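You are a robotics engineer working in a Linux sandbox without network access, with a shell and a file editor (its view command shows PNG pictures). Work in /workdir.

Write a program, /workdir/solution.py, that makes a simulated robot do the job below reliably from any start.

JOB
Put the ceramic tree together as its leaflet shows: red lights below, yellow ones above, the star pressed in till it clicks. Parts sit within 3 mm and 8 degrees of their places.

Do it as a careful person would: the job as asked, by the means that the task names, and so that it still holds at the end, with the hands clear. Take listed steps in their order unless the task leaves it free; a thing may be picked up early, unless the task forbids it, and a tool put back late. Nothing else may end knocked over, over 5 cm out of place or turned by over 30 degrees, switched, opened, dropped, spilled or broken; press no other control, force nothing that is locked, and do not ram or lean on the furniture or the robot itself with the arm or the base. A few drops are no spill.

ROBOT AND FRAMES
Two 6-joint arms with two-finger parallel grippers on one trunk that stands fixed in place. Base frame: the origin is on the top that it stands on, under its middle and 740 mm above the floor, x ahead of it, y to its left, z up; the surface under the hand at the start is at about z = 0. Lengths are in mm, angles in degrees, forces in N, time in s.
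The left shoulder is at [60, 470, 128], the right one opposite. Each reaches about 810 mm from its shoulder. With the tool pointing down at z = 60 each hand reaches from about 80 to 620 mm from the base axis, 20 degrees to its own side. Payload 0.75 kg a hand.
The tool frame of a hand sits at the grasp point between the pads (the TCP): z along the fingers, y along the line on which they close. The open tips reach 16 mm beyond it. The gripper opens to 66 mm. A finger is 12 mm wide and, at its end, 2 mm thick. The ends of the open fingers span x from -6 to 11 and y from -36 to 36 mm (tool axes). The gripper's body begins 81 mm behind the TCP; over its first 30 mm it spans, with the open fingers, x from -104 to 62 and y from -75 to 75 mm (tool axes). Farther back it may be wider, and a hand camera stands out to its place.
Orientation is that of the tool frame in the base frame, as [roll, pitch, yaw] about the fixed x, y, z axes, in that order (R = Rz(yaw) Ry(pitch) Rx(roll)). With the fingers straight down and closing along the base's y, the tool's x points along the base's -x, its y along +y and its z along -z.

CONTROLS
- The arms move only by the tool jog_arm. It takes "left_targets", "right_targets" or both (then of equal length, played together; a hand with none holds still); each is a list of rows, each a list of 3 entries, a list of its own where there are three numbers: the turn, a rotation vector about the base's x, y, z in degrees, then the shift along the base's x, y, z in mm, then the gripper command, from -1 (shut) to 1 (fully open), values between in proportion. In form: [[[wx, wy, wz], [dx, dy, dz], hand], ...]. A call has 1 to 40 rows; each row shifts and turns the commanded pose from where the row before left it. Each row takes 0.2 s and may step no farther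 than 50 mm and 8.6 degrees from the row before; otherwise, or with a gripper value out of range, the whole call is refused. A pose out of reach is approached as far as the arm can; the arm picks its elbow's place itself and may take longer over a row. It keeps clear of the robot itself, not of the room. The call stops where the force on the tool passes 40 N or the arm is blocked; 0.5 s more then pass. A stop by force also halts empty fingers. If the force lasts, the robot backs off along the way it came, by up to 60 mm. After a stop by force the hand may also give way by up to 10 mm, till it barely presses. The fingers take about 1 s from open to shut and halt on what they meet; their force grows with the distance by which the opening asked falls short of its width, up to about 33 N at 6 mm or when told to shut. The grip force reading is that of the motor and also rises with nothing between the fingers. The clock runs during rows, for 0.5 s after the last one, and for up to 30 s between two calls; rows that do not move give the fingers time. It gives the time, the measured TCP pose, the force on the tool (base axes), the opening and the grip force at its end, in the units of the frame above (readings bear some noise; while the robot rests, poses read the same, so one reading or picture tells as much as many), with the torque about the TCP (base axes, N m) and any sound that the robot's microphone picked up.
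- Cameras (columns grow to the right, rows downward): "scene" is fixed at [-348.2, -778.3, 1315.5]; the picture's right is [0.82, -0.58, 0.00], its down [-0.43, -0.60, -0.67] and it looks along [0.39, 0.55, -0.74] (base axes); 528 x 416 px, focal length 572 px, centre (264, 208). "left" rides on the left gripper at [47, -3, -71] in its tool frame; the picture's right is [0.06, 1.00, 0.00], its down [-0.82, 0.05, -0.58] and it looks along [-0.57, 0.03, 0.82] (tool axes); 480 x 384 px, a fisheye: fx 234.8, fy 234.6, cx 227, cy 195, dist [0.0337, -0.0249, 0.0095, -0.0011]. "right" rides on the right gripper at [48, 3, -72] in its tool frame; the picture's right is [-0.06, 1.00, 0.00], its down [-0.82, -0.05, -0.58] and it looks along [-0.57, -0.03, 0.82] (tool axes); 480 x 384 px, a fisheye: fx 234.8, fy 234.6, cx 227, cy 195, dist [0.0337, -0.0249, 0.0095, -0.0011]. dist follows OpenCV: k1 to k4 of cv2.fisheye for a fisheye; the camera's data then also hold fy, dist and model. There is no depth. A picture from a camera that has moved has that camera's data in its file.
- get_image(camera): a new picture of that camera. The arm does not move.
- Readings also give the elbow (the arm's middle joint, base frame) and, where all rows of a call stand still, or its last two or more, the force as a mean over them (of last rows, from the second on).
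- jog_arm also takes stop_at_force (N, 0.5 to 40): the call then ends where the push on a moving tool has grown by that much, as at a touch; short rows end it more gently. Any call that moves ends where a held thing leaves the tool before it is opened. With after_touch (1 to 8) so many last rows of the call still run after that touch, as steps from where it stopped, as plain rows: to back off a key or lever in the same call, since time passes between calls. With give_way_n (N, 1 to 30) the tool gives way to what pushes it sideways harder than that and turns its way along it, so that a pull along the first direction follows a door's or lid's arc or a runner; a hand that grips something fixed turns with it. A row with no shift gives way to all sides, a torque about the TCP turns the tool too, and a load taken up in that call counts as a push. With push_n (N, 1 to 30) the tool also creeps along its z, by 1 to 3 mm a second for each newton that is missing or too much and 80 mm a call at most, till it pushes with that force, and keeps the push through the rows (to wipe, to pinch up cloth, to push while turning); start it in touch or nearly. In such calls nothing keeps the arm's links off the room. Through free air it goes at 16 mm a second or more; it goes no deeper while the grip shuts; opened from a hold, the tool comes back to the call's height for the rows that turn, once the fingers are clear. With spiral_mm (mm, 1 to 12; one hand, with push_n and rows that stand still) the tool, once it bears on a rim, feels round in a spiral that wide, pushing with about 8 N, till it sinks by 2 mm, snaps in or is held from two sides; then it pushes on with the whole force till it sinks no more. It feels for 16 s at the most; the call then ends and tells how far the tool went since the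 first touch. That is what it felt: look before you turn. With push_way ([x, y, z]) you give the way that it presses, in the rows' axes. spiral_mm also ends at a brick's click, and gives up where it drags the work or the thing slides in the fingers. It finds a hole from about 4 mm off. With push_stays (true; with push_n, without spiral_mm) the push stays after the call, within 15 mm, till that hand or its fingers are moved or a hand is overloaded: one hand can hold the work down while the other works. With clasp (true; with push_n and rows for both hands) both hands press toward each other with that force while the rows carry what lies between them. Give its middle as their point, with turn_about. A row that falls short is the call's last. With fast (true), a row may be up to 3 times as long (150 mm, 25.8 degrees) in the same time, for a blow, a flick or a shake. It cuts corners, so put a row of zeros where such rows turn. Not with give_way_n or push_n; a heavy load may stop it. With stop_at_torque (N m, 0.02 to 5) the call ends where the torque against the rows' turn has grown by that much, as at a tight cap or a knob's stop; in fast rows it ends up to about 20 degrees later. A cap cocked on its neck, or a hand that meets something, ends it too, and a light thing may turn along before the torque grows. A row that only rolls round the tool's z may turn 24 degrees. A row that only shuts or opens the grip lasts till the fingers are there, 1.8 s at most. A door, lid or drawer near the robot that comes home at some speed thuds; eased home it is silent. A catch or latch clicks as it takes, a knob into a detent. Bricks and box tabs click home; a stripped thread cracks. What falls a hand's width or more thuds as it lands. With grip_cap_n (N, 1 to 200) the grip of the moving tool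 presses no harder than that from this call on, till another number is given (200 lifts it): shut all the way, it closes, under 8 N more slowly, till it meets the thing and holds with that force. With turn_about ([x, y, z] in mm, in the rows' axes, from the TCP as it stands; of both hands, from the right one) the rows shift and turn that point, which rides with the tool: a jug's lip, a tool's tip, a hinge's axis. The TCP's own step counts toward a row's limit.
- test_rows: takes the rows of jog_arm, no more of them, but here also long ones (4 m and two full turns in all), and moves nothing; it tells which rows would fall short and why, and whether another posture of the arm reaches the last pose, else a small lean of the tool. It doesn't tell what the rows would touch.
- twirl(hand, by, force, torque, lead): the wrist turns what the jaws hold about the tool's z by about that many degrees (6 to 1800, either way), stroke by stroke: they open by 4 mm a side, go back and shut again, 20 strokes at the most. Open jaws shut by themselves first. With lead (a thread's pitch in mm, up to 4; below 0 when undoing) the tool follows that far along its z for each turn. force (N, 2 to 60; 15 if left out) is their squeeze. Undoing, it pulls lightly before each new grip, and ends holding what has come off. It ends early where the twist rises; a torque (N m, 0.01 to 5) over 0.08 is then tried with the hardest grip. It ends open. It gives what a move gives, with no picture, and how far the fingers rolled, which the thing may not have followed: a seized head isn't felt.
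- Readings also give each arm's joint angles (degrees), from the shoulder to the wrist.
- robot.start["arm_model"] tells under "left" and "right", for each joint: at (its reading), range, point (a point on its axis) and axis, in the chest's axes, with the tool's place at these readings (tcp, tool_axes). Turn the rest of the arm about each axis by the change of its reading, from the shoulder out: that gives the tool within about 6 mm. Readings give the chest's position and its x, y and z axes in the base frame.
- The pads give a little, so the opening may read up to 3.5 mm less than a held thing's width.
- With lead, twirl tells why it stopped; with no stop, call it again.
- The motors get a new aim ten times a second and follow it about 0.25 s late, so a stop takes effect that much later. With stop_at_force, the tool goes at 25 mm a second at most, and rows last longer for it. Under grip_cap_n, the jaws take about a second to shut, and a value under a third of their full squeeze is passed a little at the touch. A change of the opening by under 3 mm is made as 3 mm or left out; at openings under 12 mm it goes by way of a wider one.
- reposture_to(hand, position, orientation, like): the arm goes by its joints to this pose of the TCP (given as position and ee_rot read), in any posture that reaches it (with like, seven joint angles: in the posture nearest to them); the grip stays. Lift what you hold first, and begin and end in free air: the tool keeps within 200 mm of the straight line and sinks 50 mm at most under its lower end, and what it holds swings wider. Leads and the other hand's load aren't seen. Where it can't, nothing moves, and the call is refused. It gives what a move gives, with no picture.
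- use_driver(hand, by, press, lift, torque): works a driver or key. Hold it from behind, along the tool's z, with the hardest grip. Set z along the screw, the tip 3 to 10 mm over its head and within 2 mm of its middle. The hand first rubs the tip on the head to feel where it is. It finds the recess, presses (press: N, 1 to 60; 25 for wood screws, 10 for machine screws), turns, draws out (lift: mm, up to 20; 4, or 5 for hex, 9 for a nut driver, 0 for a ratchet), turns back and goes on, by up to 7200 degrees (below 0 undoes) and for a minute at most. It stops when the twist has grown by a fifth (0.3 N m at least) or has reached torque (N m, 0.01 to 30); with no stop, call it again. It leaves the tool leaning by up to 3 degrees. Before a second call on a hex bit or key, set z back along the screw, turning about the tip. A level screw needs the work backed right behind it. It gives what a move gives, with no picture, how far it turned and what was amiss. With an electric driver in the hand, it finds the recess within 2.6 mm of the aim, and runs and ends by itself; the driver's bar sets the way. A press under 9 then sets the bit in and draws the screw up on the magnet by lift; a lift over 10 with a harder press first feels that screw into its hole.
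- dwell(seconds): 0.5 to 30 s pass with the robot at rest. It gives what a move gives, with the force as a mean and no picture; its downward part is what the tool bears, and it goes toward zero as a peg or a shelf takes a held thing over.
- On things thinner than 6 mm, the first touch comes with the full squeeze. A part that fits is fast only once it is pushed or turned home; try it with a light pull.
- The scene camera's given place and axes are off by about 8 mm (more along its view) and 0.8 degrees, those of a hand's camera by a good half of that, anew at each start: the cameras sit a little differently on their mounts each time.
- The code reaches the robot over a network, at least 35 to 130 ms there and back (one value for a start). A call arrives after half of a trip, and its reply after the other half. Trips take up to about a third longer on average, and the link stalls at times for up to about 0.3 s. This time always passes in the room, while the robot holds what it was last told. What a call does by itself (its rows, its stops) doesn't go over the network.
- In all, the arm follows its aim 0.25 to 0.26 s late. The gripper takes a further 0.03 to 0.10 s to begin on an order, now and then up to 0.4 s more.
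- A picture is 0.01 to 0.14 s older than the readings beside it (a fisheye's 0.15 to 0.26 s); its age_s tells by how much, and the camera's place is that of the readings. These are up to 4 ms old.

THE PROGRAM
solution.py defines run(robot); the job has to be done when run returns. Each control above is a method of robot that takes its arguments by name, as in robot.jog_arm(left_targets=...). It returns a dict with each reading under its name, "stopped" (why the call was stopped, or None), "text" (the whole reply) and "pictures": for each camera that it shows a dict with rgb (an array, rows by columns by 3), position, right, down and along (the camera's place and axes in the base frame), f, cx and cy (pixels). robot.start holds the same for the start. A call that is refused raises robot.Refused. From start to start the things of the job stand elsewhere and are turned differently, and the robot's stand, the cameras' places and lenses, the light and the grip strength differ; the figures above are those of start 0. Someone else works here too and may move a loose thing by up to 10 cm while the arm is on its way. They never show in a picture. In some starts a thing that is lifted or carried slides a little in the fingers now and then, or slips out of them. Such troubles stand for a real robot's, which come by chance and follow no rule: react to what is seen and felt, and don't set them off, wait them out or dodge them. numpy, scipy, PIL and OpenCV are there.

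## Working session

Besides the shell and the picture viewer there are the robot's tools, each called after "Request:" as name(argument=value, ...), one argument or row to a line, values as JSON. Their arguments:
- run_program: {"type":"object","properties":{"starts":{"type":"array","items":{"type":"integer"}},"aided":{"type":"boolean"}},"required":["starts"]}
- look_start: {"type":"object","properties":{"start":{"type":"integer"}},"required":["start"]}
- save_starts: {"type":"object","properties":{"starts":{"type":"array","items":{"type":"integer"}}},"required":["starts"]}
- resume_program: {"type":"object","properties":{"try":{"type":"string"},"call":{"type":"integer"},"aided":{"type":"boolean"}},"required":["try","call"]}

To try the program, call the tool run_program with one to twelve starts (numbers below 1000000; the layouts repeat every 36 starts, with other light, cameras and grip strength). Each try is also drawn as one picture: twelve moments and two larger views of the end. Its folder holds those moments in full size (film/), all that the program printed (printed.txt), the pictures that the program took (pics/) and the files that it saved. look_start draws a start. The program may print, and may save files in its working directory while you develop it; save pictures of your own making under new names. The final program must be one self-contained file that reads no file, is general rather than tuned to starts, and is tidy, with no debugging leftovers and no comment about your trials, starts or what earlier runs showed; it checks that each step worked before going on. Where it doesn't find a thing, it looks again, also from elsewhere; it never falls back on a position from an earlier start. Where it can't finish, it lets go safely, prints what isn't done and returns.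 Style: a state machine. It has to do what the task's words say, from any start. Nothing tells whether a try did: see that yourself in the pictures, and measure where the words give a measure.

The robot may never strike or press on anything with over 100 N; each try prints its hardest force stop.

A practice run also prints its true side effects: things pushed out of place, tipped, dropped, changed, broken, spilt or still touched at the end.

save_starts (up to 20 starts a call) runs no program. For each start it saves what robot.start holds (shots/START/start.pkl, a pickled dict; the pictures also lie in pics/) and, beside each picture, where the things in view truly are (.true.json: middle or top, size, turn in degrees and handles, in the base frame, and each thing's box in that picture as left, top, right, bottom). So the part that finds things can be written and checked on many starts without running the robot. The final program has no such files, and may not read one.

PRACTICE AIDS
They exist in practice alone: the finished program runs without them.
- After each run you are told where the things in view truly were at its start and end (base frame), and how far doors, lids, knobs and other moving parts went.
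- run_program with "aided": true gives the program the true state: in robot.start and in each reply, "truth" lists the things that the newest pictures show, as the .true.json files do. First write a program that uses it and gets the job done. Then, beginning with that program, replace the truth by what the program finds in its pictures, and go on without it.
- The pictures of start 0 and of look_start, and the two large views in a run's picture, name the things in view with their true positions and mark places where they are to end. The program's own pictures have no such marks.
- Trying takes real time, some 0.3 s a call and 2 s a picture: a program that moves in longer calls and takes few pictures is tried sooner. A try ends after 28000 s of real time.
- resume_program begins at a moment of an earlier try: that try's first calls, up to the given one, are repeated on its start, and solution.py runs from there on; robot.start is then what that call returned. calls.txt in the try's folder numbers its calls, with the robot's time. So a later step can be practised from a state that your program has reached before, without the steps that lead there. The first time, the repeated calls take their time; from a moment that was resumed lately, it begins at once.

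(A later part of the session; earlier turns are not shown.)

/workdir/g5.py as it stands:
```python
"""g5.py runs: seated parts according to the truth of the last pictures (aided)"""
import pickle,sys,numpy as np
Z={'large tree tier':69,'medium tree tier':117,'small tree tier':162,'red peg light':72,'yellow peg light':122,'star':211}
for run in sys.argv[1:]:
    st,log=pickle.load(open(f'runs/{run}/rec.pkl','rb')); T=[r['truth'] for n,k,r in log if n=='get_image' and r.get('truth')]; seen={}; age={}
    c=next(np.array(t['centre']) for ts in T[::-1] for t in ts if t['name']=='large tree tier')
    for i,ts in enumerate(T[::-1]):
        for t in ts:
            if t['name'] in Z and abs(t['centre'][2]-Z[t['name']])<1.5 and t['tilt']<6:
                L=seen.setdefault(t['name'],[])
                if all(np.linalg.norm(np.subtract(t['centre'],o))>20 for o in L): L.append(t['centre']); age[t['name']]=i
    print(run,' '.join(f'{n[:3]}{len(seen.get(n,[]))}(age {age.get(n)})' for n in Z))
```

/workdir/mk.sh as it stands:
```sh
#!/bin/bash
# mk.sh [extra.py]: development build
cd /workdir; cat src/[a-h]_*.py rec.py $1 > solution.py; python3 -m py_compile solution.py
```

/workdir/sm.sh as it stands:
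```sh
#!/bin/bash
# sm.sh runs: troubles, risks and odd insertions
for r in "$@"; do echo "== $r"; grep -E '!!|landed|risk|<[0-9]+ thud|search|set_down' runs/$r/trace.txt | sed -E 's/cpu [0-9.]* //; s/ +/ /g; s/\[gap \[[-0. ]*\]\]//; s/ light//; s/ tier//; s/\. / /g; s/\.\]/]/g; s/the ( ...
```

Request:
run_program(
  starts=[216,217,218],
  aided=true,
)

```text
start 216: the program ran to its end; ended at 981 s after 510 calls; force stops 2, the hardest at 47 N; side effects: none; picture: runs/041_start216/film.png
truly, at the start (base frame, mm): tree base middle [267.0, 178.0, 26.0], turned -175.0 degrees; large tree tier middle [236.0, 376.0, 33.0], turned 165.0 degrees; red peg light middle [444.0, -100.0, 19.0], turned -40.0 degrees; red peg light middle [415.0, 118.0, 19.0], turned 44.0 degrees; red peg light middle [453.0, 125.0, 19.0], turned -145.0 degrees; red peg light middle [360.0, -64.0, 19.0], turned 163.0 degrees; medium tree tier middle [487.0, 23.0, 31.0], turned -89.0 degrees; yellow peg light middle [198.0, 6.0, 19.0], turned 15.0 degrees; yellow peg light middle [369.0, 158.0, 19.0], turned 91.0 degrees; yellow peg light middle [354.0, -98.0, 19.0], turned -176.0 degrees; yellow peg light middle [384.0, 18.0, 19.0], turned 27.0 degrees; small tree tier middle [487.0, 228.0, 30.0], turned 27.0 degrees; star middle [223.0, -173.0, 6.0], turned -113.0 degrees; peg block middle [290.0, -25.0, 8.0], turned -90.0 degrees; long brown ray middle [285.0, -266.0, 14.0], turned 88.0 degrees; long brown ray middle [379.0, -266.0, 14.0], turned 90.0 degrees
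truly, at the end (base frame, mm): tree base middle [267.0, 177.0, 26.0], turned -175.0 degrees; large tree tier middle [267.0, 178.0, 69.0], turned 96.0 degrees; red peg light middle [444.0, -100.0, 19.0], turned -40.0 degrees; red peg light middle [415.0, 118.0, 19.0], turned 44.0 degrees; red peg light middle [453.0, 125.0, 19.0], turned -145.0 degrees; red peg light middle [345.0, 186.0, 72.0], turned -177.0 degrees; medium tree tier middle [267.0, 178.0, 117.0], turned -84.0 degrees; yellow peg light middle [198.0, 6.0, 19.0], turned 15.0 degrees; yellow peg light middle [381.0, 525.0, 19.0], turned 18.0 degrees; yellow peg light middle [354.0, -98.0, 19.0], turned -176.0 degrees; yellow peg light middle [384.0, 18.0, 19.0], turned 27.0 degrees; small tree tier middle [267.0, 178.0, 162.0], turned 6.0 degrees; star middle [267.0, 178.0, 211.0], turned -175.0 degrees; clock back middle [365.0, -530.0, 28.0], turned -90.0 degrees; short teal ray middle [332.0, -280.0, 14.0], turned 88.0 degrees; long brown ray middle [285.0, -266.0, 14.0], turned 88.0 degrees
red light: the left arm stopped: stopped in row 3 (left hand): the force on the tool passed its limit at 45 N (the readings are from after the stop); the commanded pose is now the measured one
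red light: the left arm stopped: stopped in row 5 (left hand): the force on the tool passed its limit at 47 N (the readings are from after the stop); the commanded pose is now the measured one
red light: the stem missed the socket
red light: the stem missed the socket
red light: the red light is not where it was
star: dev drop top cost 1.1 at [255. -73.  26.]
the star has slipped out of the fingers
star: dev drop side cost 1.1 at [241. -19.  26.]
the star has slipped out of the fingers
star: the right hand is held up on its way down
The tree is put together.

start 217: the program ran to its end; ended at 974 s after 513 calls; force stops 0; side effects: none; picture: runs/041_start217/film.png
truly, at the start (base frame, mm): tree base middle [211.0, 205.0, 26.0], turned -63.0 degrees; large tree tier middle [283.0, 463.0, 33.0], turned 115.0 degrees; red peg light middle [221.0, 39.0, 19.0], turned 14.0 degrees; red peg light middle [222.0, -32.0, 19.0], turned -149.0 degrees; red peg light middle [511.0, 194.0, 19.0], turned -45.0 degrees; red peg light middle [301.0, -159.0, 19.0], turned -166.0 degrees; medium tree tier middle [436.0, 23.0, 31.0], turned -8.0 degrees; yellow peg light middle [171.0, 27.0, 19.0], turned -13.0 degrees; yellow peg light middle [330.0, 134.0, 19.0], turned 48.0 degrees; yellow peg light middle [444.0, 154.0, 19.0], turned 66.0 degrees; yellow peg light middle [368.0, 144.0, 19.0], turned 156.0 degrees; small tree tier middle [424.0, 243.0, 30.0], turned -48.0 degrees; star middle [168.0, -166.0, 6.0], turned -1.0 degrees; peg block middle [290.0, -25.0, 8.0], turned -90.0 degrees; long brown ray middle [379.0, -266.0, 14.0], turned 90.0 degrees; long brown ray middle [286.0, -266.0, 14.0], turned 88.0 degrees
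truly, at the end (base frame, mm): large tree tier middle [212.0, 205.0, 69.0], turned -63.0 degrees; red peg light middle [246.0, -40.0, 6.0], turned 171.0 degrees; red peg light middle [141.0, 170.0, 72.0], turned -122.0 degrees; red peg light middle [511.0, 194.0, 19.0], turned -45.0 degrees; red peg light middle [301.0, -159.0, 19.0], turned -166.0 degrees; medium tree tier middle [212.0, 205.0, 117.0], turned -152.0 degrees; yellow peg light middle [171.0, 27.0, 19.0], turned -13.0 degrees; yellow peg light middle [330.0, 134.0, 19.0], turned 48.0 degrees; yellow peg light middle [444.0, 154.0, 19.0], turned 66.0 degrees; yellow peg light middle [368.0, 144.0, 19.0], turned 156.0 degrees; small tree tier middle [211.0, 205.0, 162.0], turned -62.0 degrees; star middle [211.0, 205.0, 211.0], turned -61.0 degrees; clock back middle [365.0, -530.0, 28.0], turned -90.0 degrees; short teal ray middle [332.0, -280.0, 14.0], turned 88.0 degrees; long brown ray middle [286.0, -266.0, 14.0], turned 88.0 degrees; long brown ray middle [379.0, -266.0, 14.0], turned 90.0 degrees
red light: dev drop top cost 0.3 at [293. -67.  20.]
the red light has slipped out of the fingers
red light: dev drop side cost 1.6 at [246. -87.  20.]
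the red light has slipped out of the fingers
red light: the stem missed the socket
star: dev drop top cost 1.3 at [319.  27.  26.]
the star has slipped out of the fingers
star: dev drop side cost 0.8 at [346. -91.  26.]
the star has slipped out of the fingers
The tree is put together.

start 218: the program ran to its end; ended at 833 s after 448 calls; force stops 0; side effects: none; picture: runs/041_start218/film.png
truly, at the start (base frame, mm): tree base middle [314.0, 270.0, 26.0], turned -89.0 degrees; large tree tier middle [449.0, 541.0, 33.0], turned -18.0 degrees; red peg light middle [382.0, 115.0, 19.0], turned 107.0 degrees; red peg light middle [209.0, -141.0, 19.0], turned -157.0 degrees; red peg light middle [468.0, 257.0, 19.0], turned -150.0 degrees; red peg light middle [203.0, 231.0, 19.0], turned -174.0 degrees; medium tree tier middle [499.0, 149.0, 31.0], turned -91.0 degrees; yellow peg light middle [375.0, -3.0, 19.0], turned 147.0 degrees; yellow peg light middle [213.0, -47.0, 19.0], turned 173.0 degrees; yellow peg light middle [299.0, 385.0, 19.0], turned -10.0 degrees; yellow peg light middle [214.0, 81.0, 19.0], turned 46.0 degrees; small tree tier middle [476.0, 329.0, 30.0], turned -76.0 degrees; star middle [486.0, 15.0, 6.0], turned -49.0 degrees; clock back middle [365.0, -480.0, 28.0], turned -90.0 degrees; clock leaflet middle [674.0, -510.0, 133.0], turned -90.0 degrees; short teal ray middle [426.0, -230.0, 14.0], turned 90.0 degrees
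truly, at the end (base frame, mm): large tree tier middle [313.0, 270.0, 69.0], turned 0.0 degrees; red peg light middle [313.0, 349.0, 72.0], turned -74.0 degrees; red peg light middle [256.0, 28.0, 22.0], turned -4.0 degrees; red peg light middle [468.0, 257.0, 19.0], turned -150.0 degrees; red peg light middle [244.0, 5.0, 6.0], turned -177.0 degrees; medium tree tier middle [314.0, 269.0, 117.0], turned 0.0 degrees; yellow peg light middle [375.0, -3.0, 19.0], turned 147.0 degrees; yellow peg light middle [213.0, -47.0, 19.0], turned 173.0 degrees; yellow peg light middle [299.0, 386.0, 19.0], turned -10.0 degrees; yellow peg light middle [214.0, 81.0, 19.0], turned 46.0 degrees; small tree tier middle [314.0, 270.0, 162.0], turned -90.0 degrees; star middle [314.0, 270.0, 211.0], turned 89.0 degrees; clock back middle [365.0, -480.0, 28.0], turned -90.0 degrees; short teal ray middle [332.0, -230.0, 14.0], turned 88.0 degrees; clock dial middle [445.0, -715.0, 7.0], turned -115.0 degrees; long brown ray middle [285.0, -216.0, 14.0], turned 88.0 degrees
red light: dev drop top cost 0.2 at [287.  47.  20.]
the red light has slipped out of the fingers
red light: dev drop side cost 0.6 at [246.  27.  20.]
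the red light has slipped out of the fingers
red light: the red light is not where it was
star: dev drop top cost 0.8 at [269.  79.  26.]
the star has slipped out of the fingers
star: dev drop side cost 1.7 at [345.  40.  26.]
the star has slipped out of the fingers
The tree is put together.
```

```bash
cd /workdir; ./sm.sh 041_start216 041_start217 041_start218 | cut -c1-150
```

```text
== 041_start216
 57 set_down large left cost 6.3 at [377 524 73] 
 111 deliver red left cost 3.6 at [248 33 27] [risk 1543] !! row 3 (left hand): the force on the t
 114 deliver red left cost 3.6 at [241 31 20] [risk 1156] !! row 5 (left hand): the force on the t
 128 insert red left cost 3.6 at [344 187 83] [risk 116] [in 1.8 -2.3] [farther 0.1] !! the stem missed the socket
 144 insert red left cost 3.6 at [344 188 83] [in 1.8 -2.3] [farther -0.0] !! the stem missed the socket
 160 set_down red left cost 3.6 at [370 383 64] 
 164 grasp red left cost 5.5 at [376 392 75] !! the red light is not where it was
 168 inspect red left cost 10.7 at [361 334 67] [landed [381 402 6] head 62 grip 0.0 11 ]
 279 inspect star right cost 0.7 at [ 246 -225 76] [landed [ 217 -171 6] head 158 grip 0 1 ]
 300 deliver star right cost 0.7 at [300 -74 78] !! dev drop top cost 1.1 at [255 -73 26]
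 305 inspect star right cost 1.2 at [451 10 86] [landed [419 45 6] head -156 grip 0 1 LOST]
 322 search star left cost 1.2 at [ 29 147 172] 
 325 inspect star right cost 10.0 at [ 274 -101 75] [landed [287 -73 19] head -4 grip 288 10 ]
 364 set_down star right cost 10.0 at [ 143 -138 61] 
 366 inspect star right cost 0.7 at [ 112 -162 78] [landed [ 145 -137 6] head -65 grip 0 1 ]
 385 deliver star right cost 0.7 at [244 -61 77] !! dev drop side cost 1.1 at [241 -19 26]
 391 search star left cost 0.7 at [368 45 174] 
 394 inspect star right cost 43.0 at [194 -76 77] [landed [241 -45 6] head -69 grip 216 43 ]
 402 grasp star right cost 43.0 at [225 -36 31] !! the right hand is held up on its way down
 406 inspect star right cost 32.1 at [187 -67 64] [risk 46] [landed [240 -46 10] head -75 grip 72 32 ]
 446 set_down star right cost 32.1 at [ 123 -150 62] 
 448 inspect star right cost 0.7 at [ 132 -102 78] [landed [ 110 -151 6] head -55 grip 0 1 ]
0.5:1.1/0.9 0.5:1.6/1.7 
== 041_start217
 87 deliver red left cost 2.2 at [295 -58 89] !! dev drop top cost 0.3 at [293 -67 20]
 111 deliver red left cost 102.2 at [248 -78 86] !! dev drop side cost 1.6 at [246 -87 20]
 120 inspect red right cost 13.7 at [322 16 78] [landed [291 -48 20] head 92 grip 0.0 14 ]
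 125 inspect red left cost 13.8 at [250 -46 82] [landed [291 -48 20] head 93 grip 0.0 14 ]
 165 set_down red left cost 13.8 at [372 477 61] 
 167 inspect red left cost 5.7 at [398 521 67] [landed [381 479 6] head -140 grip 0.0 6 ]
 197 insert red left cost 5.7 at [128 163 90] [in 2.4 -1.5] [in 4.3 -3.1] [farther -1.9] !! the stem missed the socket
 302 inspect star right cost 1.1 at [ 196 -198 81] [landed [ 162 -174 6] head -92 grip 0 1 ]
 321 deliver star right cost 1.1 at [288 1 76] !! dev drop top cost 1.3 at [319 27 26]
 336 inspect star left cost 8.1 at [343 -28 117] [landed [354 135 6] head -168 grip 0 8 LOST]
 342 inspect star left cost 7.7 at [354 102 105] [landed [285 -9 7] head -141 grip 0 8 ]
 380 set_down star left cost 7.7 at [376 446 67] 
 382 inspect star left cost 0.7 at [376 443 95] [landed [384 455 6] head -145 grip 0 1 ]
 402 deliver star left cost 0.7 at [345 -49 78] !! dev drop side cost 0.8 at [346 -91 26]
 407 search star left cost 0.7 at [299 47 194] 
 410 inspect star right cost 9.5 at [ 324 -141 80] [landed [352 -66 6] head 90 grip 288 10 ]
 447 set_down star right cost 9.5 at [ 125 -116 61] 
 451 inspect star left cost 0.7 at [131 -90 82] [landed [ 107 -113 6] head 66 grip 0 1 ]
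2.2:1.6/1.2 0.5:1.6/1.9 
== 041_start218
 88 deliver red left cost 2.9 at [289 34 84] !! dev drop top cost 0.2 at [287 47 20]
 113 deliver red left cost 103.2 at [245 14 87] !! dev drop side cost 0.6 at [246 27 20]
 118 inspect red left cost 110.1 at [435 254 82] [landed [469 260 6] head -179 grip 0.0 110 ]
 121 grasp red left cost 110.1 at [466 262 65] !! the red light is not where it was
 238 inspect star right cost 7.4 at [464 -6 80] [landed [477 15 6] head -139 grip 0 7 ]
 258 deliver star right cost 7.4 at [300 49 77] !! dev drop top cost 0.8 at [269 79 26]
 265 search star left cost 7.4 at [216 194 181] 
 267 inspect star left cost 7.6 at [274 119 84] [landed [295 57 20] head -45 grip 0 8 ]
 308 set_down star left cost 7.6 at [362 531 62] 
 310 inspect star left cost 0.7 at [456 577 75] [landed [373 543 6] head -116 grip 0 1 ]
 331 deliver star left cost 0.7 at [344 83 77] !! dev drop side cost 1.7 at [345 40 26]
 336 search star left cost 0.7 at [398 196 182] 
 338 inspect star left cost 9.1 at [394 71 84] [landed [346 70 6] head 82 grip 288 9 ]
 377 set_down star left cost 9.1 at [365 534 62] 
 379 inspect star left cost 0.7 at [432 551 77] [landed [370 544 6] head -61 grip 0 1 ]
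1.1:1.4/0.6 0.5:1.7/2.1 
```

```bash
cd /workdir; cp -r src src_v10; ./mk.sh; awk 'length>120 && !/NOTES\./ {print FILENAME": "FNR}' src/*.py; grep -c "class Dev" solution.py
```

```text
0
```

Request:
run_program(
  starts=[219,220,221,222,223,224,225,226,227,236,238,246],
  aided=true,
)

```text
start 219: the program ran to its end; ended at 1539 s after 644 calls; force stops 0; side effects: clock long tipped; clock long was pushed out of place; picture: runs/042_start219/film.png
truly, at the start (base frame, mm): tree base middle [241.0, 138.0, 26.0], turned -95.0 degrees; large tree tier middle [298.0, 428.0, 33.0], turned 170.0 degrees; red peg light middle [272.0, 33.0, 19.0], turned -42.0 degrees; red peg light middle [163.0, -92.0, 19.0], turned -92.0 degrees; red peg light middle [442.0, -228.0, 19.0], turned -78.0 degrees; red peg light middle [356.0, 135.0, 19.0], turned -20.0 degrees; medium tree tier middle [435.0, -100.0, 31.0], turned 14.0 degrees; yellow peg light middle [214.0, -97.0, 19.0], turned 35.0 degrees; yellow peg light middle [411.0, 33.0, 19.0], turned 76.0 degrees; yellow peg light middle [348.0, 185.0, 19.0], turned 94.0 degrees; yellow peg light middle [213.0, 42.0, 19.0], turned -49.0 degrees; small tree tier middle [463.0, 230.0, 30.0], turned 172.0 degrees; star middle [185.0, -167.0, 6.0], turned -116.0 degrees; peg block middle [290.0, -125.0, 8.0], turned -90.0 degrees; tree leaflet middle [665.0, 84.0, 133.0], turned -91.0 degrees; long brown ray middle [286.0, -366.0, 14.0], turned 88.0 degrees
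truly, at the end (base frame, mm): tree base middle [239.0, 137.0, 26.0], turned -94.0 degrees; large tree tier middle [237.0, 120.0, 76.0], turned 177.0 degrees; medium tree tier middle [283.0, -471.0, 31.0], turned 83.0 degrees; yellow peg light middle [378.0, 481.0, 19.0], turned -75.0 degrees; yellow peg light middle [348.0, 185.0, 19.0], turned 94.0 degrees; small tree tier middle [384.0, 230.0, 30.0], turned 174.0 degrees; star middle [185.0, -167.0, 6.0], turned -116.0 degrees; long brown ray middle [339.0, -633.0, 31.0], turned -73.0 degrees; short teal ray middle [339.0, -371.0, 14.0], turned 104.0 degrees; clock back middle [366.0, -630.0, 28.0], turned -90.0 degrees; long brown ray middle [379.0, -363.0, 14.0], turned 89.0 degrees; short teal ray middle [426.0, -376.0, 14.0], turned 88.0 degrees; ray rest middle [401.0, -369.0, 5.0], turned -92.0 degrees; long brown ray middle [473.0, -364.0, 14.0], turned 91.0 degrees; short teal ray middle [520.0, -379.0, 14.0], turned 90.0 degrees
large tier: the left arm stopped: stopped in row 13 (left hand): the held thing left the tool; the commanded pose is now the measured one
the large tier has slipped out of the fingers
yellow light: cannot make out the medium tier
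yellow light: cannot make out the medium tier
yellow light: cannot make out the medium tier
yellow light: cannot make out the medium tier
yellow light: cannot make out the medium tier
yellow light: cannot make out the medium tier
yellow light: cannot make out the medium tier
yellow light: cannot make out the medium tier
yellow light: cannot make out the medium tier
yellow light: cannot make out the medium tier
yellow light: cannot make out the medium tier
yellow light: cannot make out the medium tier
yellow light: cannot make out the medium tier
yellow light: cannot make out the medium tier
yellow light: cannot make out the medium tier
while letting go: it has been set down again
Not done: yellow light not in place, yellow light not in place, yellow light not in place, yellow light not in place, small tier not in place, star not in place, star not pressed in.

start 220: the program ran to its end; ended at 959 s after 513 calls; force stops 0; side effects: none; picture: runs/042_start220/film.png
truly, at the start (base frame, mm): tree base middle [191.0, 209.0, 26.0], turned -17.0 degrees; large tree tier middle [274.0, 418.0, 33.0], turned -86.0 degrees; red peg light middle [393.0, 131.0, 19.0], turned 60.0 degrees; red peg light middle [333.0, 104.0, 19.0], turned -134.0 degrees; red peg light middle [173.0, 15.0, 19.0], turned 135.0 degrees; red peg light middle [489.0, 92.0, 19.0], turned 118.0 degrees; medium tree tier middle [377.0, 4.0, 31.0], turned -103.0 degrees; yellow peg light middle [487.0, 223.0, 19.0], turned -156.0 degrees; yellow peg light middle [115.0, -19.0, 19.0], turned -90.0 degrees; yellow peg light middle [328.0, -193.0, 19.0], turned -14.0 degrees; yellow peg light middle [325.0, -129.0, 19.0], turned -70.0 degrees; small tree tier middle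 [378.0, 228.0, 30.0], turned -20.0 degrees; star middle [439.0, -151.0, 6.0], turned -4.0 degrees; peg block middle [240.0, -75.0, 8.0], turned -90.0 degrees; long brown ray middle [329.0, -316.0, 14.0], turned 90.0 degrees; ray rest middle [350.0, -325.0, 5.0], turned -90.0 degrees
truly, at the end (base frame, mm): large tree tier middle [191.0, 209.0, 69.0], turned 163.0 degrees; red peg light middle [167.0, 134.0, 72.0], turned -53.0 degrees; red peg light middle [266.0, 186.0, 72.0], turned 93.0 degrees; red peg light middle [215.0, 285.0, 72.0], turned 46.0 degrees; red peg light middle [115.0, 234.0, 72.0], turned 125.0 degrees; medium tree tier middle [190.0, 210.0, 117.0], turned -107.0 degrees; yellow peg light middle [166.0, 257.0, 122.0], turned -50.0 degrees; yellow peg light middle [238.0, 234.0, 122.0], turned -48.0 degrees; yellow peg light middle [143.0, 186.0, 122.0], turned 87.0 degrees; yellow peg light middle [215.0, 163.0, 122.0], turned -70.0 degrees; small tree tier middle [190.0, 209.0, 162.0], turned -17.0 degrees; star middle [190.0, 209.0, 211.0], turned 164.0 degrees; clock back middle [316.0, -580.0, 28.0], turned -90.0 degrees; short teal ray middle [282.0, -330.0, 14.0], turned 88.0 degrees; long brown ray middle [329.0, -316.0, 14.0], turned 90.0 degrees; short teal ray middle [376.0, -330.0, 14.0], turned 90.0 degrees
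The tree is put together.

start 221: the program ran to its end; ended at 973 s after 543 calls; force stops 0; side effects: none; picture: runs/042_start221/film.png
truly, at the start (base frame, mm): tree base middle [236.0, 128.0, 26.0], turned -80.0 degrees; large tree tier middle [260.0, 372.0, 33.0], turned 83.0 degrees; red peg light middle [375.0, 58.0, 19.0], turned 177.0 degrees; red peg light middle [110.0, 99.0, 19.0], turned -173.0 degrees; red peg light middle [81.0, -45.0, 19.0], turned -134.0 degrees; red peg light middle [223.0, -7.0, 19.0], turned -120.0 degrees; medium tree tier middle [329.0, -155.0, 31.0], turned -98.0 degrees; yellow peg light middle [280.0, 29.0, 19.0], turned -81.0 degrees; yellow peg light middle [119.0, 7.0, 19.0], turned -107.0 degrees; yellow peg light middle [432.0, -47.0, 19.0], turned -21.0 degrees; yellow peg light middle [316.0, -8.0, 19.0], turned 155.0 degrees; small tree tier middle [390.0, 202.0, 30.0], turned -73.0 degrees; star middle [377.0, 0.0, 6.0], turned 97.0 degrees; peg block middle [190.0, -125.0, 8.0], turned -90.0 degrees; tree leaflet middle [574.0, 80.0, 133.0], turned -90.0 degrees; long brown ray middle [373.0, -366.0, 14.0], turned 92.0 degrees
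truly, at the end (base frame, mm): tree base middle [236.0, 128.0, 26.0], turned -80.0 degrees; large tree tier middle [235.0, 127.0, 69.0], turned 9.0 degrees; red peg light middle [157.0, 116.0, 72.0], turned -108.0 degrees; red peg light middle [314.0, 139.0, 72.0], turned 43.0 degrees; red peg light middle [223.0, 205.0, 72.0], turned 7.0 degrees; red peg light middle [248.0, 50.0, 72.0], turned -68.0 degrees; medium tree tier middle [235.0, 127.0, 117.0], turned 10.0 degrees; yellow peg light middle [279.0, 97.0, 122.0], turned -88.0 degrees; yellow peg light middle [205.0, 84.0, 122.0], turned 162.0 degrees; yellow peg light middle [266.0, 171.0, 122.0], turned -133.0 degrees; yellow peg light middle [192.0, 157.0, 122.0], turned -91.0 degrees; small tree tier middle [235.0, 127.0, 162.0], turned -81.0 degrees; star middle [235.0, 127.0, 211.0], turned 99.0 degrees; short teal ray middle [326.0, -380.0, 14.0], turned 90.0 degrees; long brown ray middle [279.0, -366.0, 14.0], turned 90.0 degrees; short teal ray middle [232.0, -380.0, 14.0], turned 88.0 degrees
large tier: the left arm stopped: stopped in row 5 (left hand): the held thing left the tool; the commanded pose is now the measured one
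the large tier has slipped out of the fingers
The tree is put together.

start 222: the program ran to its end; ended at 826 s after 507 calls; force stops 0; side effects: none; picture: runs/042_start222/film.png
truly, at the start (base frame, mm): tree base middle [270.0, 264.0, 26.0], turned 175.0 degrees; large tree tier middle [280.0, 537.0, 33.0], turned -79.0 degrees; red peg light middle [336.0, 138.0, 19.0], turned 106.0 degrees; red peg light middle [155.0, 146.0, 19.0], turned -142.0 degrees; red peg light middle [324.0, 15.0, 19.0], turned -110.0 degrees; red peg light middle [457.0, 16.0, 19.0], turned 152.0 degrees; medium tree tier middle [434.0, 115.0, 31.0], turned -102.0 degrees; yellow peg light middle [104.0, 115.0, 19.0], turned -98.0 degrees; yellow peg light middle [129.0, 315.0, 19.0], turned -142.0 degrees; yellow peg light middle [336.0, -67.0, 19.0], turned 69.0 degrees; yellow peg light middle [470.0, 324.0, 19.0], turned 176.0 degrees; small tree tier middle [450.0, 400.0, 30.0], turned 85.0 degrees; star middle [30.0, 99.0, 6.0], turned 116.0 degrees; clock back middle [315.0, -480.0, 28.0], turned -90.0 degrees; clock leaflet middle [624.0, -510.0, 133.0], turned -90.0 degrees; short teal ray middle [376.0, -230.0, 14.0], turned 90.0 degrees
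truly, at the end (base frame, mm): large tree tier middle [271.0, 265.0, 69.0], turned 174.0 degrees; red peg light middle [349.0, 256.0, 72.0], turned -35.0 degrees; red peg light middle [279.0, 344.0, 72.0], turned -86.0 degrees; red peg light middle [192.0, 273.0, 72.0], turned -140.0 degrees; medium tree tier middle [271.0, 265.0, 117.0], turned -96.0 degrees; yellow peg light middle [230.0, 232.0, 122.0], turned 138.0 degrees; yellow peg light middle [312.0, 298.0, 122.0], turned 18.0 degrees; yellow peg light middle [237.0, 306.0, 122.0], turned 15.0 degrees; small tree tier middle [271.0, 265.0, 162.0], turned -6.0 degrees; star middle [271.0, 265.0, 211.0], turned 84.0 degrees; clock back middle [315.0, -480.0, 28.0], turned -90.0 degrees; clock dial middle [395.0, -715.0, 7.0], turned -115.0 degrees; clock leaflet middle [624.0, -510.0, 133.0], turned -90.0 degrees; short teal ray middle [282.0, -230.0, 14.0], turned 88.0 degrees; short teal ray middle [376.0, -230.0, 14.0], turned 90.0 degrees; long brown ray middle [329.0, -216.0, 14.0], turned 90.0 degrees
The tree is put together.

start 223: the program ran to its end; ended at 963 s after 546 calls; force stops 0; side effects: none; picture: runs/042_start223/film.png
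truly, at the start (base frame, mm): tree base middle [203.0, 213.0, 26.0], turned -131.0 degrees; large tree tier middle [258.0, 484.0, 33.0], turned 126.0 degrees; red peg light middle [352.0, -211.0, 19.0], turned 28.0 degrees; red peg light middle [522.0, 69.0, 19.0], turned -16.0 degrees; red peg light middle [130.0, 24.0, 19.0], turned -44.0 degrees; red peg light middle [197.0, -224.0, 19.0], turned 140.0 degrees; medium tree tier middle [460.0, -54.0, 31.0], turned -61.0 degrees; yellow peg light middle [469.0, 131.0, 19.0], turned -94.0 degrees; yellow peg light middle [401.0, 134.0, 19.0], turned -1.0 degrees; yellow peg light middle [324.0, 89.0, 19.0], turned 122.0 degrees; yellow peg light middle [185.0, 38.0, 19.0], turned 89.0 degrees; small tree tier middle [477.0, 276.0, 30.0], turned -170.0 degrees; star middle [341.0, 149.0, 6.0], turned 95.0 degrees; peg block middle [290.0, -75.0, 8.0], turned -90.0 degrees; long brown ray middle [285.0, -316.0, 14.0], turned 88.0 degrees; long brown ray middle [379.0, -316.0, 14.0], turned 90.0 degrees
truly, at the end (base frame, mm): large tree tier middle [204.0, 213.0, 69.0], turned 49.0 degrees; red peg light middle [144.0, 264.0, 72.0], turned -50.0 degrees; red peg light middle [255.0, 272.0, 72.0], turned 20.0 degrees; red peg light middle [263.0, 161.0, 72.0], turned 30.0 degrees; medium tree tier middle [204.0, 214.0, 117.0], turned -131.0 degrees; yellow peg light middle [256.0, 217.0, 122.0], turned 94.0 degrees; yellow peg light middle [207.0, 161.0, 122.0], turned -78.0 degrees; yellow peg light middle [200.0, 266.0, 122.0], turned -54.0 degrees; yellow peg light middle [151.0, 210.0, 122.0], turned 99.0 degrees; small tree tier middle [204.0, 214.0, 162.0], turned -131.0 degrees; star middle [204.0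, 214.0, 211.0], turned -42.0 degrees; clock back middle [365.0, -580.0, 28.0], turned -90.0 degrees; short teal ray middle [332.0, -330.0, 14.0], turned 88.0 degrees; long brown ray middle [285.0, -316.0, 14.0], turned 88.0 degrees; long brown ray middle [379.0, -316.0, 14.0], turned 90.0 degrees; short teal ray middle [426.0, -330.0, 14.0], turned 90.0 degrees
The tree is put together.

start 224: the program ran to its end; ended at 1217 s after 655 calls; force stops 0; side effects: none; picture: runs/042_start224/film.png
truly, at the start (base frame, mm): tree base middle [380.0, 145.0, 26.0], turned -86.0 degrees; large tree tier middle [397.0, 434.0, 33.0], turned -166.0 degrees; red peg light middle [542.0, 137.0, 19.0], turned -81.0 degrees; red peg light middle [218.0, -112.0, 19.0], turned -124.0 degrees; red peg light middle [181.0, -36.0, 19.0], turned 132.0 degrees; red peg light middle [387.0, -154.0, 19.0], turned 86.0 degrees; medium tree tier middle [431.0, -17.0, 31.0], turned 178.0 degrees; yellow peg light middle [213.0, 191.0, 19.0], turned 14.0 degrees; yellow peg light middle [221.0, -191.0, 19.0], turned 65.0 degrees; yellow peg light middle [212.0, 105.0, 19.0], turned -166.0 degrees; yellow peg light middle [502.0, 86.0, 19.0], turned -26.0 degrees; small tree tier middle [507.0, 224.0, 30.0], turned -99.0 degrees; star middle [483.0, -156.0, 6.0], turned 3.0 degrees; peg block middle [290.0, -75.0, 8.0], turned -90.0 degrees; long brown ray middle [285.0, -316.0, 14.0], turned 88.0 degrees; long brown ray middle [379.0, -316.0, 14.0], turned 90.0 degrees
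truly, at the end (base frame, mm): tree base middle [380.0, 145.0, 26.0], turned -86.0 degrees; large tree tier middle [380.0, 145.0, 69.0], turned 95.0 degrees; red peg light middle [301.0, 138.0, 72.0], turned -17.0 degrees; red peg light middle [388.0, 67.0, 72.0], turned -24.0 degrees; red peg light middle [373.0, 223.0, 72.0], turned 123.0 degrees; red peg light middle [459.0, 152.0, 72.0], turned 6.0 degrees; medium tree tier middle [380.0, 144.0, 117.0], turned -85.0 degrees; yellow peg light middle [346.0, 103.0, 122.0], turned 60.0 degrees; yellow peg light middle [339.0, 178.0, 122.0], turned 96.0 degrees; yellow peg light middle [421.0, 110.0, 122.0], turned 147.0 degrees; yellow peg light middle [414.0, 185.0, 122.0], turned -67.0 degrees; small tree tier middle [379.0, 144.0, 162.0], turned -175.0 degrees; star middle [379.0, 144.0, 211.0], turned -175.0 degrees; clock back middle [365.0, -580.0, 28.0], turned -90.0 degrees; short teal ray middle [332.0, -330.0, 14.0], turned 88.0 degrees; long brown ray middle [285.0, -316.0, 14.0], turned 88.0 degrees
red light: the stem missed the socket
red light: the red light is not where it was
yellow light: the stem missed the socket
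yellow light: the left hand is held up on its way down
yellow light: the left hand is held up on its way down
The tree is put together.

start 225: the program ran to its end; ended at 1068 s after 617 calls; force stops 0; side effects: none; picture: runs/042_start225/film.png
truly, at the start (base frame, mm): tree base middle [335.0, 100.0, 26.0], turned -90.0 degrees; large tree tier middle [238.0, 376.0, 33.0], turned 73.0 degrees; red peg light middle [490.0, 156.0, 19.0], turned -43.0 degrees; red peg light middle [159.0, -149.0, 19.0], turned -137.0 degrees; red peg light middle [456.0, 129.0, 19.0], turned 14.0 degrees; red peg light middle [153.0, -57.0, 19.0], turned 8.0 degrees; medium tree tier middle [451.0, -148.0, 31.0], turned 58.0 degrees; yellow peg light middle [474.0, 45.0, 19.0], turned -15.0 degrees; yellow peg light middle [246.0, 103.0, 19.0], turned 86.0 degrees; yellow peg light middle [213.0, 41.0, 19.0], turned -87.0 degrees; small tree tier middle [490.0, 252.0, 30.0], turned 127.0 degrees; star middle [340.0, -15.0, 6.0], turned 99.0 degrees; peg block middle [290.0, -125.0, 8.0], turned -90.0 degrees; long brown ray middle [286.0, -366.0, 14.0], turned 88.0 degrees; long brown ray middle [379.0, -366.0, 14.0], turned 90.0 degrees; short teal ray middle [332.0, -380.0, 14.0], turned 88.0 degrees
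truly, at the end (base frame, mm): tree base middle [335.0, 100.0, 26.0], turned -90.0 degrees; large tree tier middle [335.0, 100.0, 69.0], turned 1.0 degrees; red peg light middle [256.0, 99.0, 72.0], turned 17.0 degrees; red peg light middle [414.0, 101.0, 72.0], turned 140.0 degrees; red peg light middle [336.0, 21.0, 72.0], turned -27.0 degrees; medium tree tier middle [334.0, 99.0, 117.0], turned -179.0 degrees; yellow peg light middle [372.0, 62.0, 122.0], turned -161.0 degrees; yellow peg light middle [297.0, 61.0, 122.0], turned -160.0 degrees; yellow peg light middle [296.0, 137.0, 122.0], turned -134.0 degrees; small tree tier middle [334.0, 100.0, 162.0], turned 91.0 degrees; star middle [334.0, 100.0, 211.0], turned 91.0 degrees; short teal ray middle [332.0, -380.0, 14.0], turned 88.0 degrees; long brown ray middle [286.0, -366.0, 14.0], turned 88.0 degrees; clock back middle [366.0, -630.0, 28.0], turned -90.0 degrees; long brown ray middle [379.0, -366.0, 14.0], turned 90.0 degrees; short teal ray middle [426.0, -380.0, 14.0], turned 90.0 degrees
red light: the stem missed the socket
The tree is put together.

start 226: the program ran to its end; ended at 992 s after 570 calls; force stops 0; side effects: none; picture: runs/042_start226/film.png
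truly, at the start (base frame, mm): tree base middle [291.0, 136.0, 26.0], turned -94.0 degrees; large tree tier middle [365.0, 350.0, 33.0], turned 88.0 degrees; red peg light middle [149.0, 66.0, 19.0], turned -47.0 degrees; red peg light middle [140.0, 215.0, 19.0], turned 73.0 degrees; red peg light middle [342.0, 34.0, 19.0], turned -149.0 degrees; red peg light middle [185.0, 94.0, 19.0], turned 158.0 degrees; medium tree tier middle [391.0, -62.0, 31.0], turned -89.0 degrees; yellow peg light middle [91.0, 9.0, 19.0], turned -19.0 degrees; yellow peg light middle [125.0, 3.0, 19.0], turned 143.0 degrees; yellow peg light middle [171.0, 197.0, 19.0], turned -175.0 degrees; yellow peg light middle [434.0, 77.0, 19.0], turned 53.0 degrees; small tree tier middle [430.0, 157.0, 30.0], turned -62.0 degrees; star middle [349.0, -195.0, 6.0], turned -141.0 degrees; peg block middle [240.0, -75.0, 8.0], turned -90.0 degrees; tree leaflet middle [607.0, 153.0, 133.0], turned -90.0 degrees; long brown ray middle [236.0, -316.0, 14.0], turned 88.0 degrees
truly, at the end (base frame, mm): tree base middle [291.0, 136.0, 26.0], turned -94.0 degrees; large tree tier middle [290.0, 137.0, 69.0], turned -4.0 degrees; red peg light middle [285.0, 58.0, 72.0], turned 23.0 degrees; red peg light middle [369.0, 131.0, 72.0], turned 113.0 degrees; red peg light middle [296.0, 215.0, 72.0], turned -175.0 degrees; red peg light middle [212.0, 143.0, 72.0], turned 129.0 degrees; medium tree tier middle [291.0, 137.0, 117.0], turned -94.0 degrees; yellow peg light middle [331.0, 172.0, 122.0], turned 23.0 degrees; yellow peg light middle [251.0, 103.0, 122.0], turned 18.0 degrees; yellow peg light middle [256.0, 177.0, 122.0], turned 161.0 degrees; yellow peg light middle [325.0, 98.0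, 122.0], turned 79.0 degrees; small tree tier middle [291.0, 137.0, 162.0], turned 176.0 degrees; star middle [291.0, 137.0, 211.0], turned 176.0 degrees; clock back middle [316.0, -580.0, 28.0], turned -90.0 degrees; short teal ray middle [282.0, -330.0, 14.0], turned 88.0 degrees; long brown ray middle [329.0, -316.0, 14.0], turned 90.0 degrees
star: the stem missed the socket
The tree is put together.

start 227: the program ran to its end; ended at 848 s after 507 calls; force stops 0; side effects: none; picture: runs/042_start227/film.png
truly, at the start (base frame, mm): tree base middle [286.0, 254.0, 26.0], turned -90.0 degrees; large tree tier middle [267.0, 445.0, 33.0], turned 166.0 degrees; red peg light middle [378.0, 130.0, 19.0], turned 18.0 degrees; red peg light middle [500.0, 212.0, 19.0], turned -164.0 degrees; red peg light middle [198.0, 151.0, 19.0], turned -34.0 degrees; red peg light middle [444.0, -4.0, 19.0], turned -171.0 degrees; medium tree tier middle [468.0, 107.0, 31.0], turned -92.0 degrees; yellow peg light middle [502.0, -57.0, 19.0], turned 10.0 degrees; yellow peg light middle [492.0, 3.0, 19.0], turned 74.0 degrees; yellow peg light middle [217.0, -38.0, 19.0], turned 40.0 degrees; yellow peg light middle [217.0, 94.0, 19.0], turned -153.0 degrees; small tree tier middle [471.0, 390.0, 30.0], turned -45.0 degrees; star middle [386.0, -80.0, 6.0], turned 89.0 degrees; peg block middle [290.0, 25.0, 8.0], turned -90.0 degrees; long brown ray middle [285.0, -216.0, 14.0], turned 88.0 degrees; short teal ray middle [332.0, -230.0, 14.0], turned 88.0 degrees
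truly, at the end (base frame, mm): large tree tier middle [286.0, 254.0, 69.0], turned 91.0 degrees; red peg light middle [207.0, 252.0, 72.0], turned -178.0 degrees; red peg light middle [285.0, 332.0, 72.0], turned -174.0 degrees; red peg light middle [365.0, 255.0, 72.0], turned 131.0 degrees; red peg light middle [286.0, 175.0, 72.0], turned -86.0 degrees; medium tree tier middle [286.0, 253.0, 117.0], turned -89.0 degrees; yellow peg light middle [325.0, 216.0, 122.0], turned 143.0 degrees; yellow peg light middle [323.0, 292.0, 122.0], turned 18.0 degrees; yellow peg light middle [248.0, 290.0, 122.0], turned 173.0 degrees; yellow peg light middle [249.0, 215.0, 122.0], turned -107.0 degrees; small tree tier middle [286.0, 253.0, 162.0], turned -89.0 degrees; star middle [286.0, 253.0, 211.0], turned -179.0 degrees; clock back middle [365.0, -480.0, 28.0], turned -90.0 degrees; short teal ray middle [332.0, -230.0, 14.0], turned 88.0 degrees; clock dial middle [445.0, -715.0, 7.0], turned -115.0 degrees; long brown ray middle [285.0, -216.0, 14.0], turned 88.0 degrees
The tree is put together.

start 236: the program ran to its end; ended at 953 s after 549 calls; force stops 0; side effects: none; picture: runs/042_start236/film.png
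truly, at the start (base frame, mm): tree base middle [296.0, 383.0, 26.0], turned 105.0 degrees; large tree tier middle [183.0, 657.0, 33.0], turned 33.0 degrees; red peg light middle [411.0, 324.0, 19.0], turned 115.0 degrees; red peg light middle [111.0, 252.0, 19.0], turned 35.0 degrees; red peg light middle [186.0, 394.0, 19.0], turned 44.0 degrees; red peg light middle [275.0, -43.0, 19.0], turned -106.0 degrees; medium tree tier middle [404.0, 159.0, 31.0], turned -20.0 degrees; yellow peg light middle [57.0, 274.0, 19.0], turned 50.0 degrees; yellow peg light middle [468.0, 440.0, 19.0], turned -50.0 degrees; yellow peg light middle [202.0, 255.0, 19.0], turned 52.0 degrees; yellow peg light middle [384.0, 38.0, 19.0], turned 15.0 degrees; small tree tier middle [433.0, 528.0, 30.0], turned -72.0 degrees; star middle [319.0, -17.0, 6.0], turned 126.0 degrees; clock back middle [315.0, -380.0, 28.0], turned -90.0 degrees; clock dial middle [395.0, -615.0, 7.0], turned -115.0 degrees; clock leaflet middle [624.0, -410.0, 133.0], turned -90.0 degrees
truly, at the end (base frame, mm): large tree tier middle [296.0, 383.0, 69.0], turned -76.0 degrees; red peg light middle [219.0, 363.0, 72.0], turned 165.0 degrees; red peg light middle [372.0, 402.0, 72.0], turned -138.0 degrees; red peg light middle [276.0, 459.0, 72.0], turned -17.0 degrees; medium tree tier middle [296.0, 382.0, 117.0], turned 15.0 degrees; yellow peg light middle [269.0, 337.0, 122.0], turned -51.0 degrees; yellow peg light middle [342.0, 355.0, 122.0], turned 167.0 degrees; yellow peg light middle [323.0, 427.0, 122.0], turned -40.0 degrees; yellow peg light middle [250.0, 408.0, 122.0], turned 107.0 degrees; small tree tier middle [295.0, 382.0, 162.0], turned -75.0 degrees; star middle [295.0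, 382.0, 211.0], turned 104.0 degrees; clock back middle [315.0, -380.0, 28.0], turned -90.0 degrees; clock dial middle [395.0, -615.0, 7.0], turned -115.0 degrees; clock leaflet middle [624.0, -410.0, 133.0], turned -90.0 degrees; tree leaflet middle [624.0, 330.0, 133.0], turned -90.0 degrees
yellow light: the stem missed the socket
The tree is put together.

start 238: the program ran to its end; ended at 1111 s after 599 calls; force stops 0; side effects: none; picture: runs/042_start238/film.png
truly, at the start (base frame, mm): tree base middle [262.0, 144.0, 26.0], turned 84.0 degrees; large tree tier middle [269.0, 416.0, 33.0], turned 118.0 degrees; red peg light middle [142.0, 169.0, 19.0], turned -136.0 degrees; red peg light middle [219.0, 257.0, 19.0], turned 100.0 degrees; red peg light middle [272.0, 41.0, 19.0], turned 145.0 degrees; red peg light middle [172.0, 25.0, 19.0], turned -81.0 degrees; medium tree tier middle [369.0, -161.0, 31.0], turned -25.0 degrees; yellow peg light middle [11.0, -170.0, 19.0], turned -55.0 degrees; yellow peg light middle [218.0, -123.0, 25.0], turned 85.0 degrees; yellow peg light middle [141.0, 94.0, 19.0], turned -144.0 degrees; yellow peg light middle [236.0, -267.0, 19.0], turned 101.0 degrees; small tree tier middle [393.0, 146.0, 30.0], turned -78.0 degrees; star middle [336.0, -36.0, 6.0], turned 91.0 degrees; peg block middle [199.0, -131.0, 8.0], turned -90.0 degrees; tree leaflet middle [574.0, 80.0, 133.0], turned -90.0 degrees; long brown ray middle [279.0, -366.0, 14.0], turned 90.0 degrees
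truly, at the end (base frame, mm): tree base middle [262.0, 144.0, 26.0], turned 84.0 degrees; large tree tier middle [262.0, 144.0, 69.0], turned -6.0 degrees; red peg light middle [270.0, 223.0, 72.0], turned 160.0 degrees; red peg light middle [183.0, 152.0, 72.0], turned 168.0 degrees; red peg light middle [340.0, 136.0, 72.0], turned 68.0 degrees; red peg light middle [254.0, 65.0, 72.0], turned -104.0 degrees; medium tree tier middle [261.0, 145.0, 117.0], turned 84.0 degrees; yellow peg light middle [295.0, 104.0, 122.0], turned -87.0 degrees; yellow peg light middle [302.0, 177.0, 122.0], turned 35.0 degrees; yellow peg light middle [228.0, 186.0, 122.0], turned 165.0 degrees; yellow peg light middle [220.0, 111.0, 122.0], turned -144.0 degrees; small tree tier middle [261.0, 145.0, 162.0], turned 174.0 degrees; star middle [261.0, 145.0, 211.0], turned -6.0 degrees; short teal ray middle [326.0, -380.0, 14.0], turned 90.0 degrees; long brown ray middle [279.0, -366.0, 14.0], turned 90.0 degrees; short teal ray middle [232.0, -380.0, 14.0], turned 88.0 degrees
The tree is put together.

start 246: the program ran to its end; ended at 1000 s after 550 calls; force stops 0; side effects: none; picture: runs/042_start246/film.png
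truly, at the start (base frame, mm): tree base middle [236.0, 205.0, 26.0], turned -133.0 degrees; large tree tier middle [311.0, 472.0, 33.0], turned -150.0 degrees; red peg light middle [157.0, 24.0, 19.0], turned -21.0 degrees; red peg light middle [408.0, -94.0, 19.0], turned 14.0 degrees; red peg light middle [161.0, 73.0, 19.0], turned -155.0 degrees; red peg light middle [336.0, 25.0, 19.0], turned 15.0 degrees; medium tree tier middle [438.0, 40.0, 31.0], turned -109.0 degrees; yellow peg light middle [379.0, 187.0, 19.0], turned 111.0 degrees; yellow peg light middle [266.0, 87.0, 19.0], turned -151.0 degrees; yellow peg light middle [410.0, -136.0, 19.0], turned -172.0 degrees; yellow peg light middle [501.0, 202.0, 19.0], turned -33.0 degrees; small tree tier middle [488.0, 281.0, 30.0], turned -29.0 degrees; star middle [187.0, -183.0, 6.0], turned -17.0 degrees; long brown ray middle [379.0, -266.0, 14.0], turned 90.0 degrees; short teal ray middle [332.0, -280.0, 14.0], turned 88.0 degrees; short teal ray middle [426.0, -280.0, 14.0], turned 90.0 degrees
truly, at the end (base frame, mm): large tree tier middle [236.0, 205.0, 69.0], turned -134.0 degrees; red peg light middle [179.0, 260.0, 72.0], turned 18.0 degrees; red peg light middle [291.0, 263.0, 72.0], turned -85.0 degrees; red peg light middle [181.0, 149.0, 72.0], turned -20.0 degrees; red peg light middle [293.0, 151.0, 72.0], turned 180.0 degrees; medium tree tier middle [236.0, 205.0, 117.0], turned 135.0 degrees; yellow peg light middle [236.0, 258.0, 122.0], turned -173.0 degrees; yellow peg light middle [236.0, 152.0, 122.0], turned -166.0 degrees; yellow peg light middle [289.0, 205.0, 122.0], turned 73.0 degrees; yellow peg light middle [183.0, 205.0, 122.0], turned -106.0 degrees; small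 tree tier middle [236.0, 205.0, 162.0], turned -45.0 degrees; star middle [236.0, 205.0, 211.0], turned 135.0 degrees; clock back middle [365.0, -530.0, 28.0], turned -90.0 degrees; short teal ray middle [332.0, -280.0, 14.0], turned 88.0 degrees; long brown ray middle [285.0, -266.0, 14.0], turned 88.0 degrees; long brown ray middle [379.0, -266.0, 14.0], turned 90.0 degrees
large tier: the fingers closed to 0 mm
The tree is put together.
```

```bash
cd /workdir; R=$(ls runs | grep ^042); ./sm.sh $R | grep -v '^[0-9.]*:' | cut -c1-170; python3 g5.py $R
```

```text
== 042_start219
 57 set_down large left cost 6.5 at [174 -26 73] 
 73 stack large left cost 0.0 at [282 353 160] !! row 13 (left hand): the held thing le
 305 inspect yellow left cost 4.2 at [394 82 72] [risk 208]
 332 insert yellow left cost 4.2 at [248 343 285] [risk 24] <331 thud, thud> !! cannot make out the medium
 347 insert yellow left cost 4.2 at [382 291 280] !! cannot make out the medium
 362 set_down yellow left cost 4.2 at [380 418 68] 
 393 insert yellow left cost 4.3 at [247 337 284] [risk 21] !! cannot make out the medium
 408 insert yellow left cost 4.3 at [337 359 266] [risk 22] !! cannot make out the medium
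 423 insert yellow left cost 4.3 at [316 247 330] [risk 19] !! cannot make out the medium
 438 insert yellow left cost 4.3 at [226 266 336] !! cannot make out the medium
 452 insert yellow left cost 4.3 at [315 359 265] !! cannot make out the medium
 467 set_down yellow left cost 4.3 at [345 318 65] 
 497 insert yellow left cost 4.2 at [457 249 265] [risk 21] !! cannot make out the medium
 511 insert yellow left cost 4.2 at [ 70 244 286] [risk 20] !! cannot make out the medium
 526 insert yellow left cost 4.2 at [306 232 342] [risk 24] !! cannot make out the medium
 541 insert yellow left cost 4.2 at [ 16 171 268] [risk 13] !! cannot make out the medium
 555 insert yellow left cost 4.2 at [ 49 107 283] [risk 16] !! cannot make out the medium
 569 insert yellow left cost 4.2 at [141 381 237] [risk 14] !! cannot make out the medium
 585 insert yellow left cost 4.2 at [116 143 335] [risk 15] !! cannot make out the medium
 599 set_down yellow left cost 4.2 at [381 478 68] 
 627 insert yellow left cost 4.2 at [482 172 265] [risk 21] !! cannot make out the medium
 642 set_down yellow left cost 4.2 at [381 479 75] !! it has been set down again
== 042_start220
 205 insert red left cost 3.1 at [110 234 132] [risk 40] [in 1.3 -0.1] [in 3.4 0.0] [in 6.9 -0.5] [slope 1.1 range 1.4 seen 1.0]
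 208 review red left cost 3.1 at [118 187 184] [risk 42]
== 042_start221
 43 grasp large left cost 0.0 at [264 376 111] !! row 5 (left hand): the held thing lef
== 042_start222
 478 insert star left cost 1.0 at [252 269 273] [risk 24] [in 1.7 0.2] [in 5.1 0.2] [in 5.9 0.7] [slope 0.4 range 1.4 seen 1.4]
 498 press star left cost 1.0 at [263 267 282] [risk 13] [star fit [0.7 1.1 0 ] cost 0.0] -1.0:1.9/3 0.5:0.5/3 2.0:-0.4/5 3.5:-0.5/9 5.0:-0.8/12 6.5:-1.0/16 <496 snap> 8.
== 042_start223
 169 set_down red left cost 4.9 at [366 374 72] 
 360 insert yellow left cost 5.3 at [197 271 180] [risk 27] [in 2.8 -0.2] [in 3.5 -0.2] [in 7.0 -0.6] [slope 0.9 range 1.3 seen 2.0]
 363 inspect yellow left cost 4.7 at [198 85 83] [risk 24]
== 042_start224
 189 insert red left cost 2.8 at [375 227 90] [in 1.8 -1.6] [in 3.9 -3.5] [farther -1.1] !! the stem missed the socket
 218 grasp red left cost 30.9 at [548 130 63] [risk 23] !! the red light is not where it was
 415 insert yellow left cost 5.4 at [418 112 137] [in 4.1 -3.3] [farther -0.9] !! the stem missed the socket
 473 grasp yellow left cost 7.7 at [506 84 46] !! the left hand is held up on its way down
 486 grasp yellow left cost 11.1 at [505 83 39] [risk 14] !! the left hand is held up on its way down
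 491 inspect yellow left cost 14.2 at [546 105 102] [risk 34]
 505 grasp yellow left cost 14.2 at [504 92 69] [risk 13]
== 042_start225
 57 set_down large left cost 7.3 at [113 113 74] 
 98 set_down large left cost 9.2 at [427 394 62] 
 165 insert red left cost 4.1 at [412 101 92] [in 1.2 -1.6] [farther -0.2] !! the stem missed the socket
== 042_start226
 58 set_down large left cost 6.1 at [526 492 105] 
 510 insert star right cost 0.8 at [287 125 234] [in -1.5 0.7] [farther 0.3] !! the stem missed the socket
== 042_start227
== 042_start236
 57 set_down large left cost 6.3 at [115 131 73] 
 73 grasp large left cost 0.0 at [184 658 111] [risk 33]
 91 stack large left cost 0.0 at [298 379 149] [risk 32] [above -1.6]
 386 insert yellow left cost 5.5 at [338 360 139] [in 2.4 -0.3] [in 3.3 -2.4] [farther -0.9] !! the stem missed the socket
== 042_start238
 58 set_down large left cost 6.1 at [499 460 110] 
 88 set_down large left cost 6.3 at [405 285 72] 
== 042_start246
 42 grasp large left cost 0.0 at [313 478 68] !! the fingers closed to 0 mm
042_start219 lar1(age 106) med1(age 106) sma0(age None) red4(age 106) yel0(age None) sta0(age None)
042_start220 lar1(age 0) med1(age 0) sma1(age 0) red4(age 0) yel4(age 0) sta1(age 0)
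042_start221 lar1(age 0) med1(age 0) sma1(age 0) red4(age 0) yel4(age 0) sta1(age 0)
042_start222 lar1(age 0) med1(age 0) sma1(age 0) red4(age 0) yel4(age 0) sta1(age 0)
042_start223 lar1(age 0) med1(age 0) sma1(age 0) red4(age 1) yel4(age 0) sta1(age 0)
042_start224 lar1(age 0) med1(age 0) sma1(age 0) red4(age 0) yel4(age 0) sta1(age 0)
042_start225 lar1(age 0) med1(age 0) sma1(age 0) red4(age 0) yel4(age 0) sta1(age 0)
042_start226 lar1(age 0) med1(age 0) sma1(age 0) red4(age 0) yel4(age 0) sta1(age 0)
042_start227 lar1(age 0) med1(age 0) sma1(age 0) red4(age 0) yel4(age 0) sta1(age 0)
042_start236 lar1(age 0) med1(age 0) sma1(age 0) red4(age 2) yel4(age 0) sta1(age 0)
042_start238 lar1(age 0) med1(age 0) sma1(age 0) red4(age 0) yel4(age 0) sta1(age 0)
042_start246 lar2(age 108) med1(age 0) sma1(age 0) red4(age 0) yel4(age 0) sta1(age 0)
```

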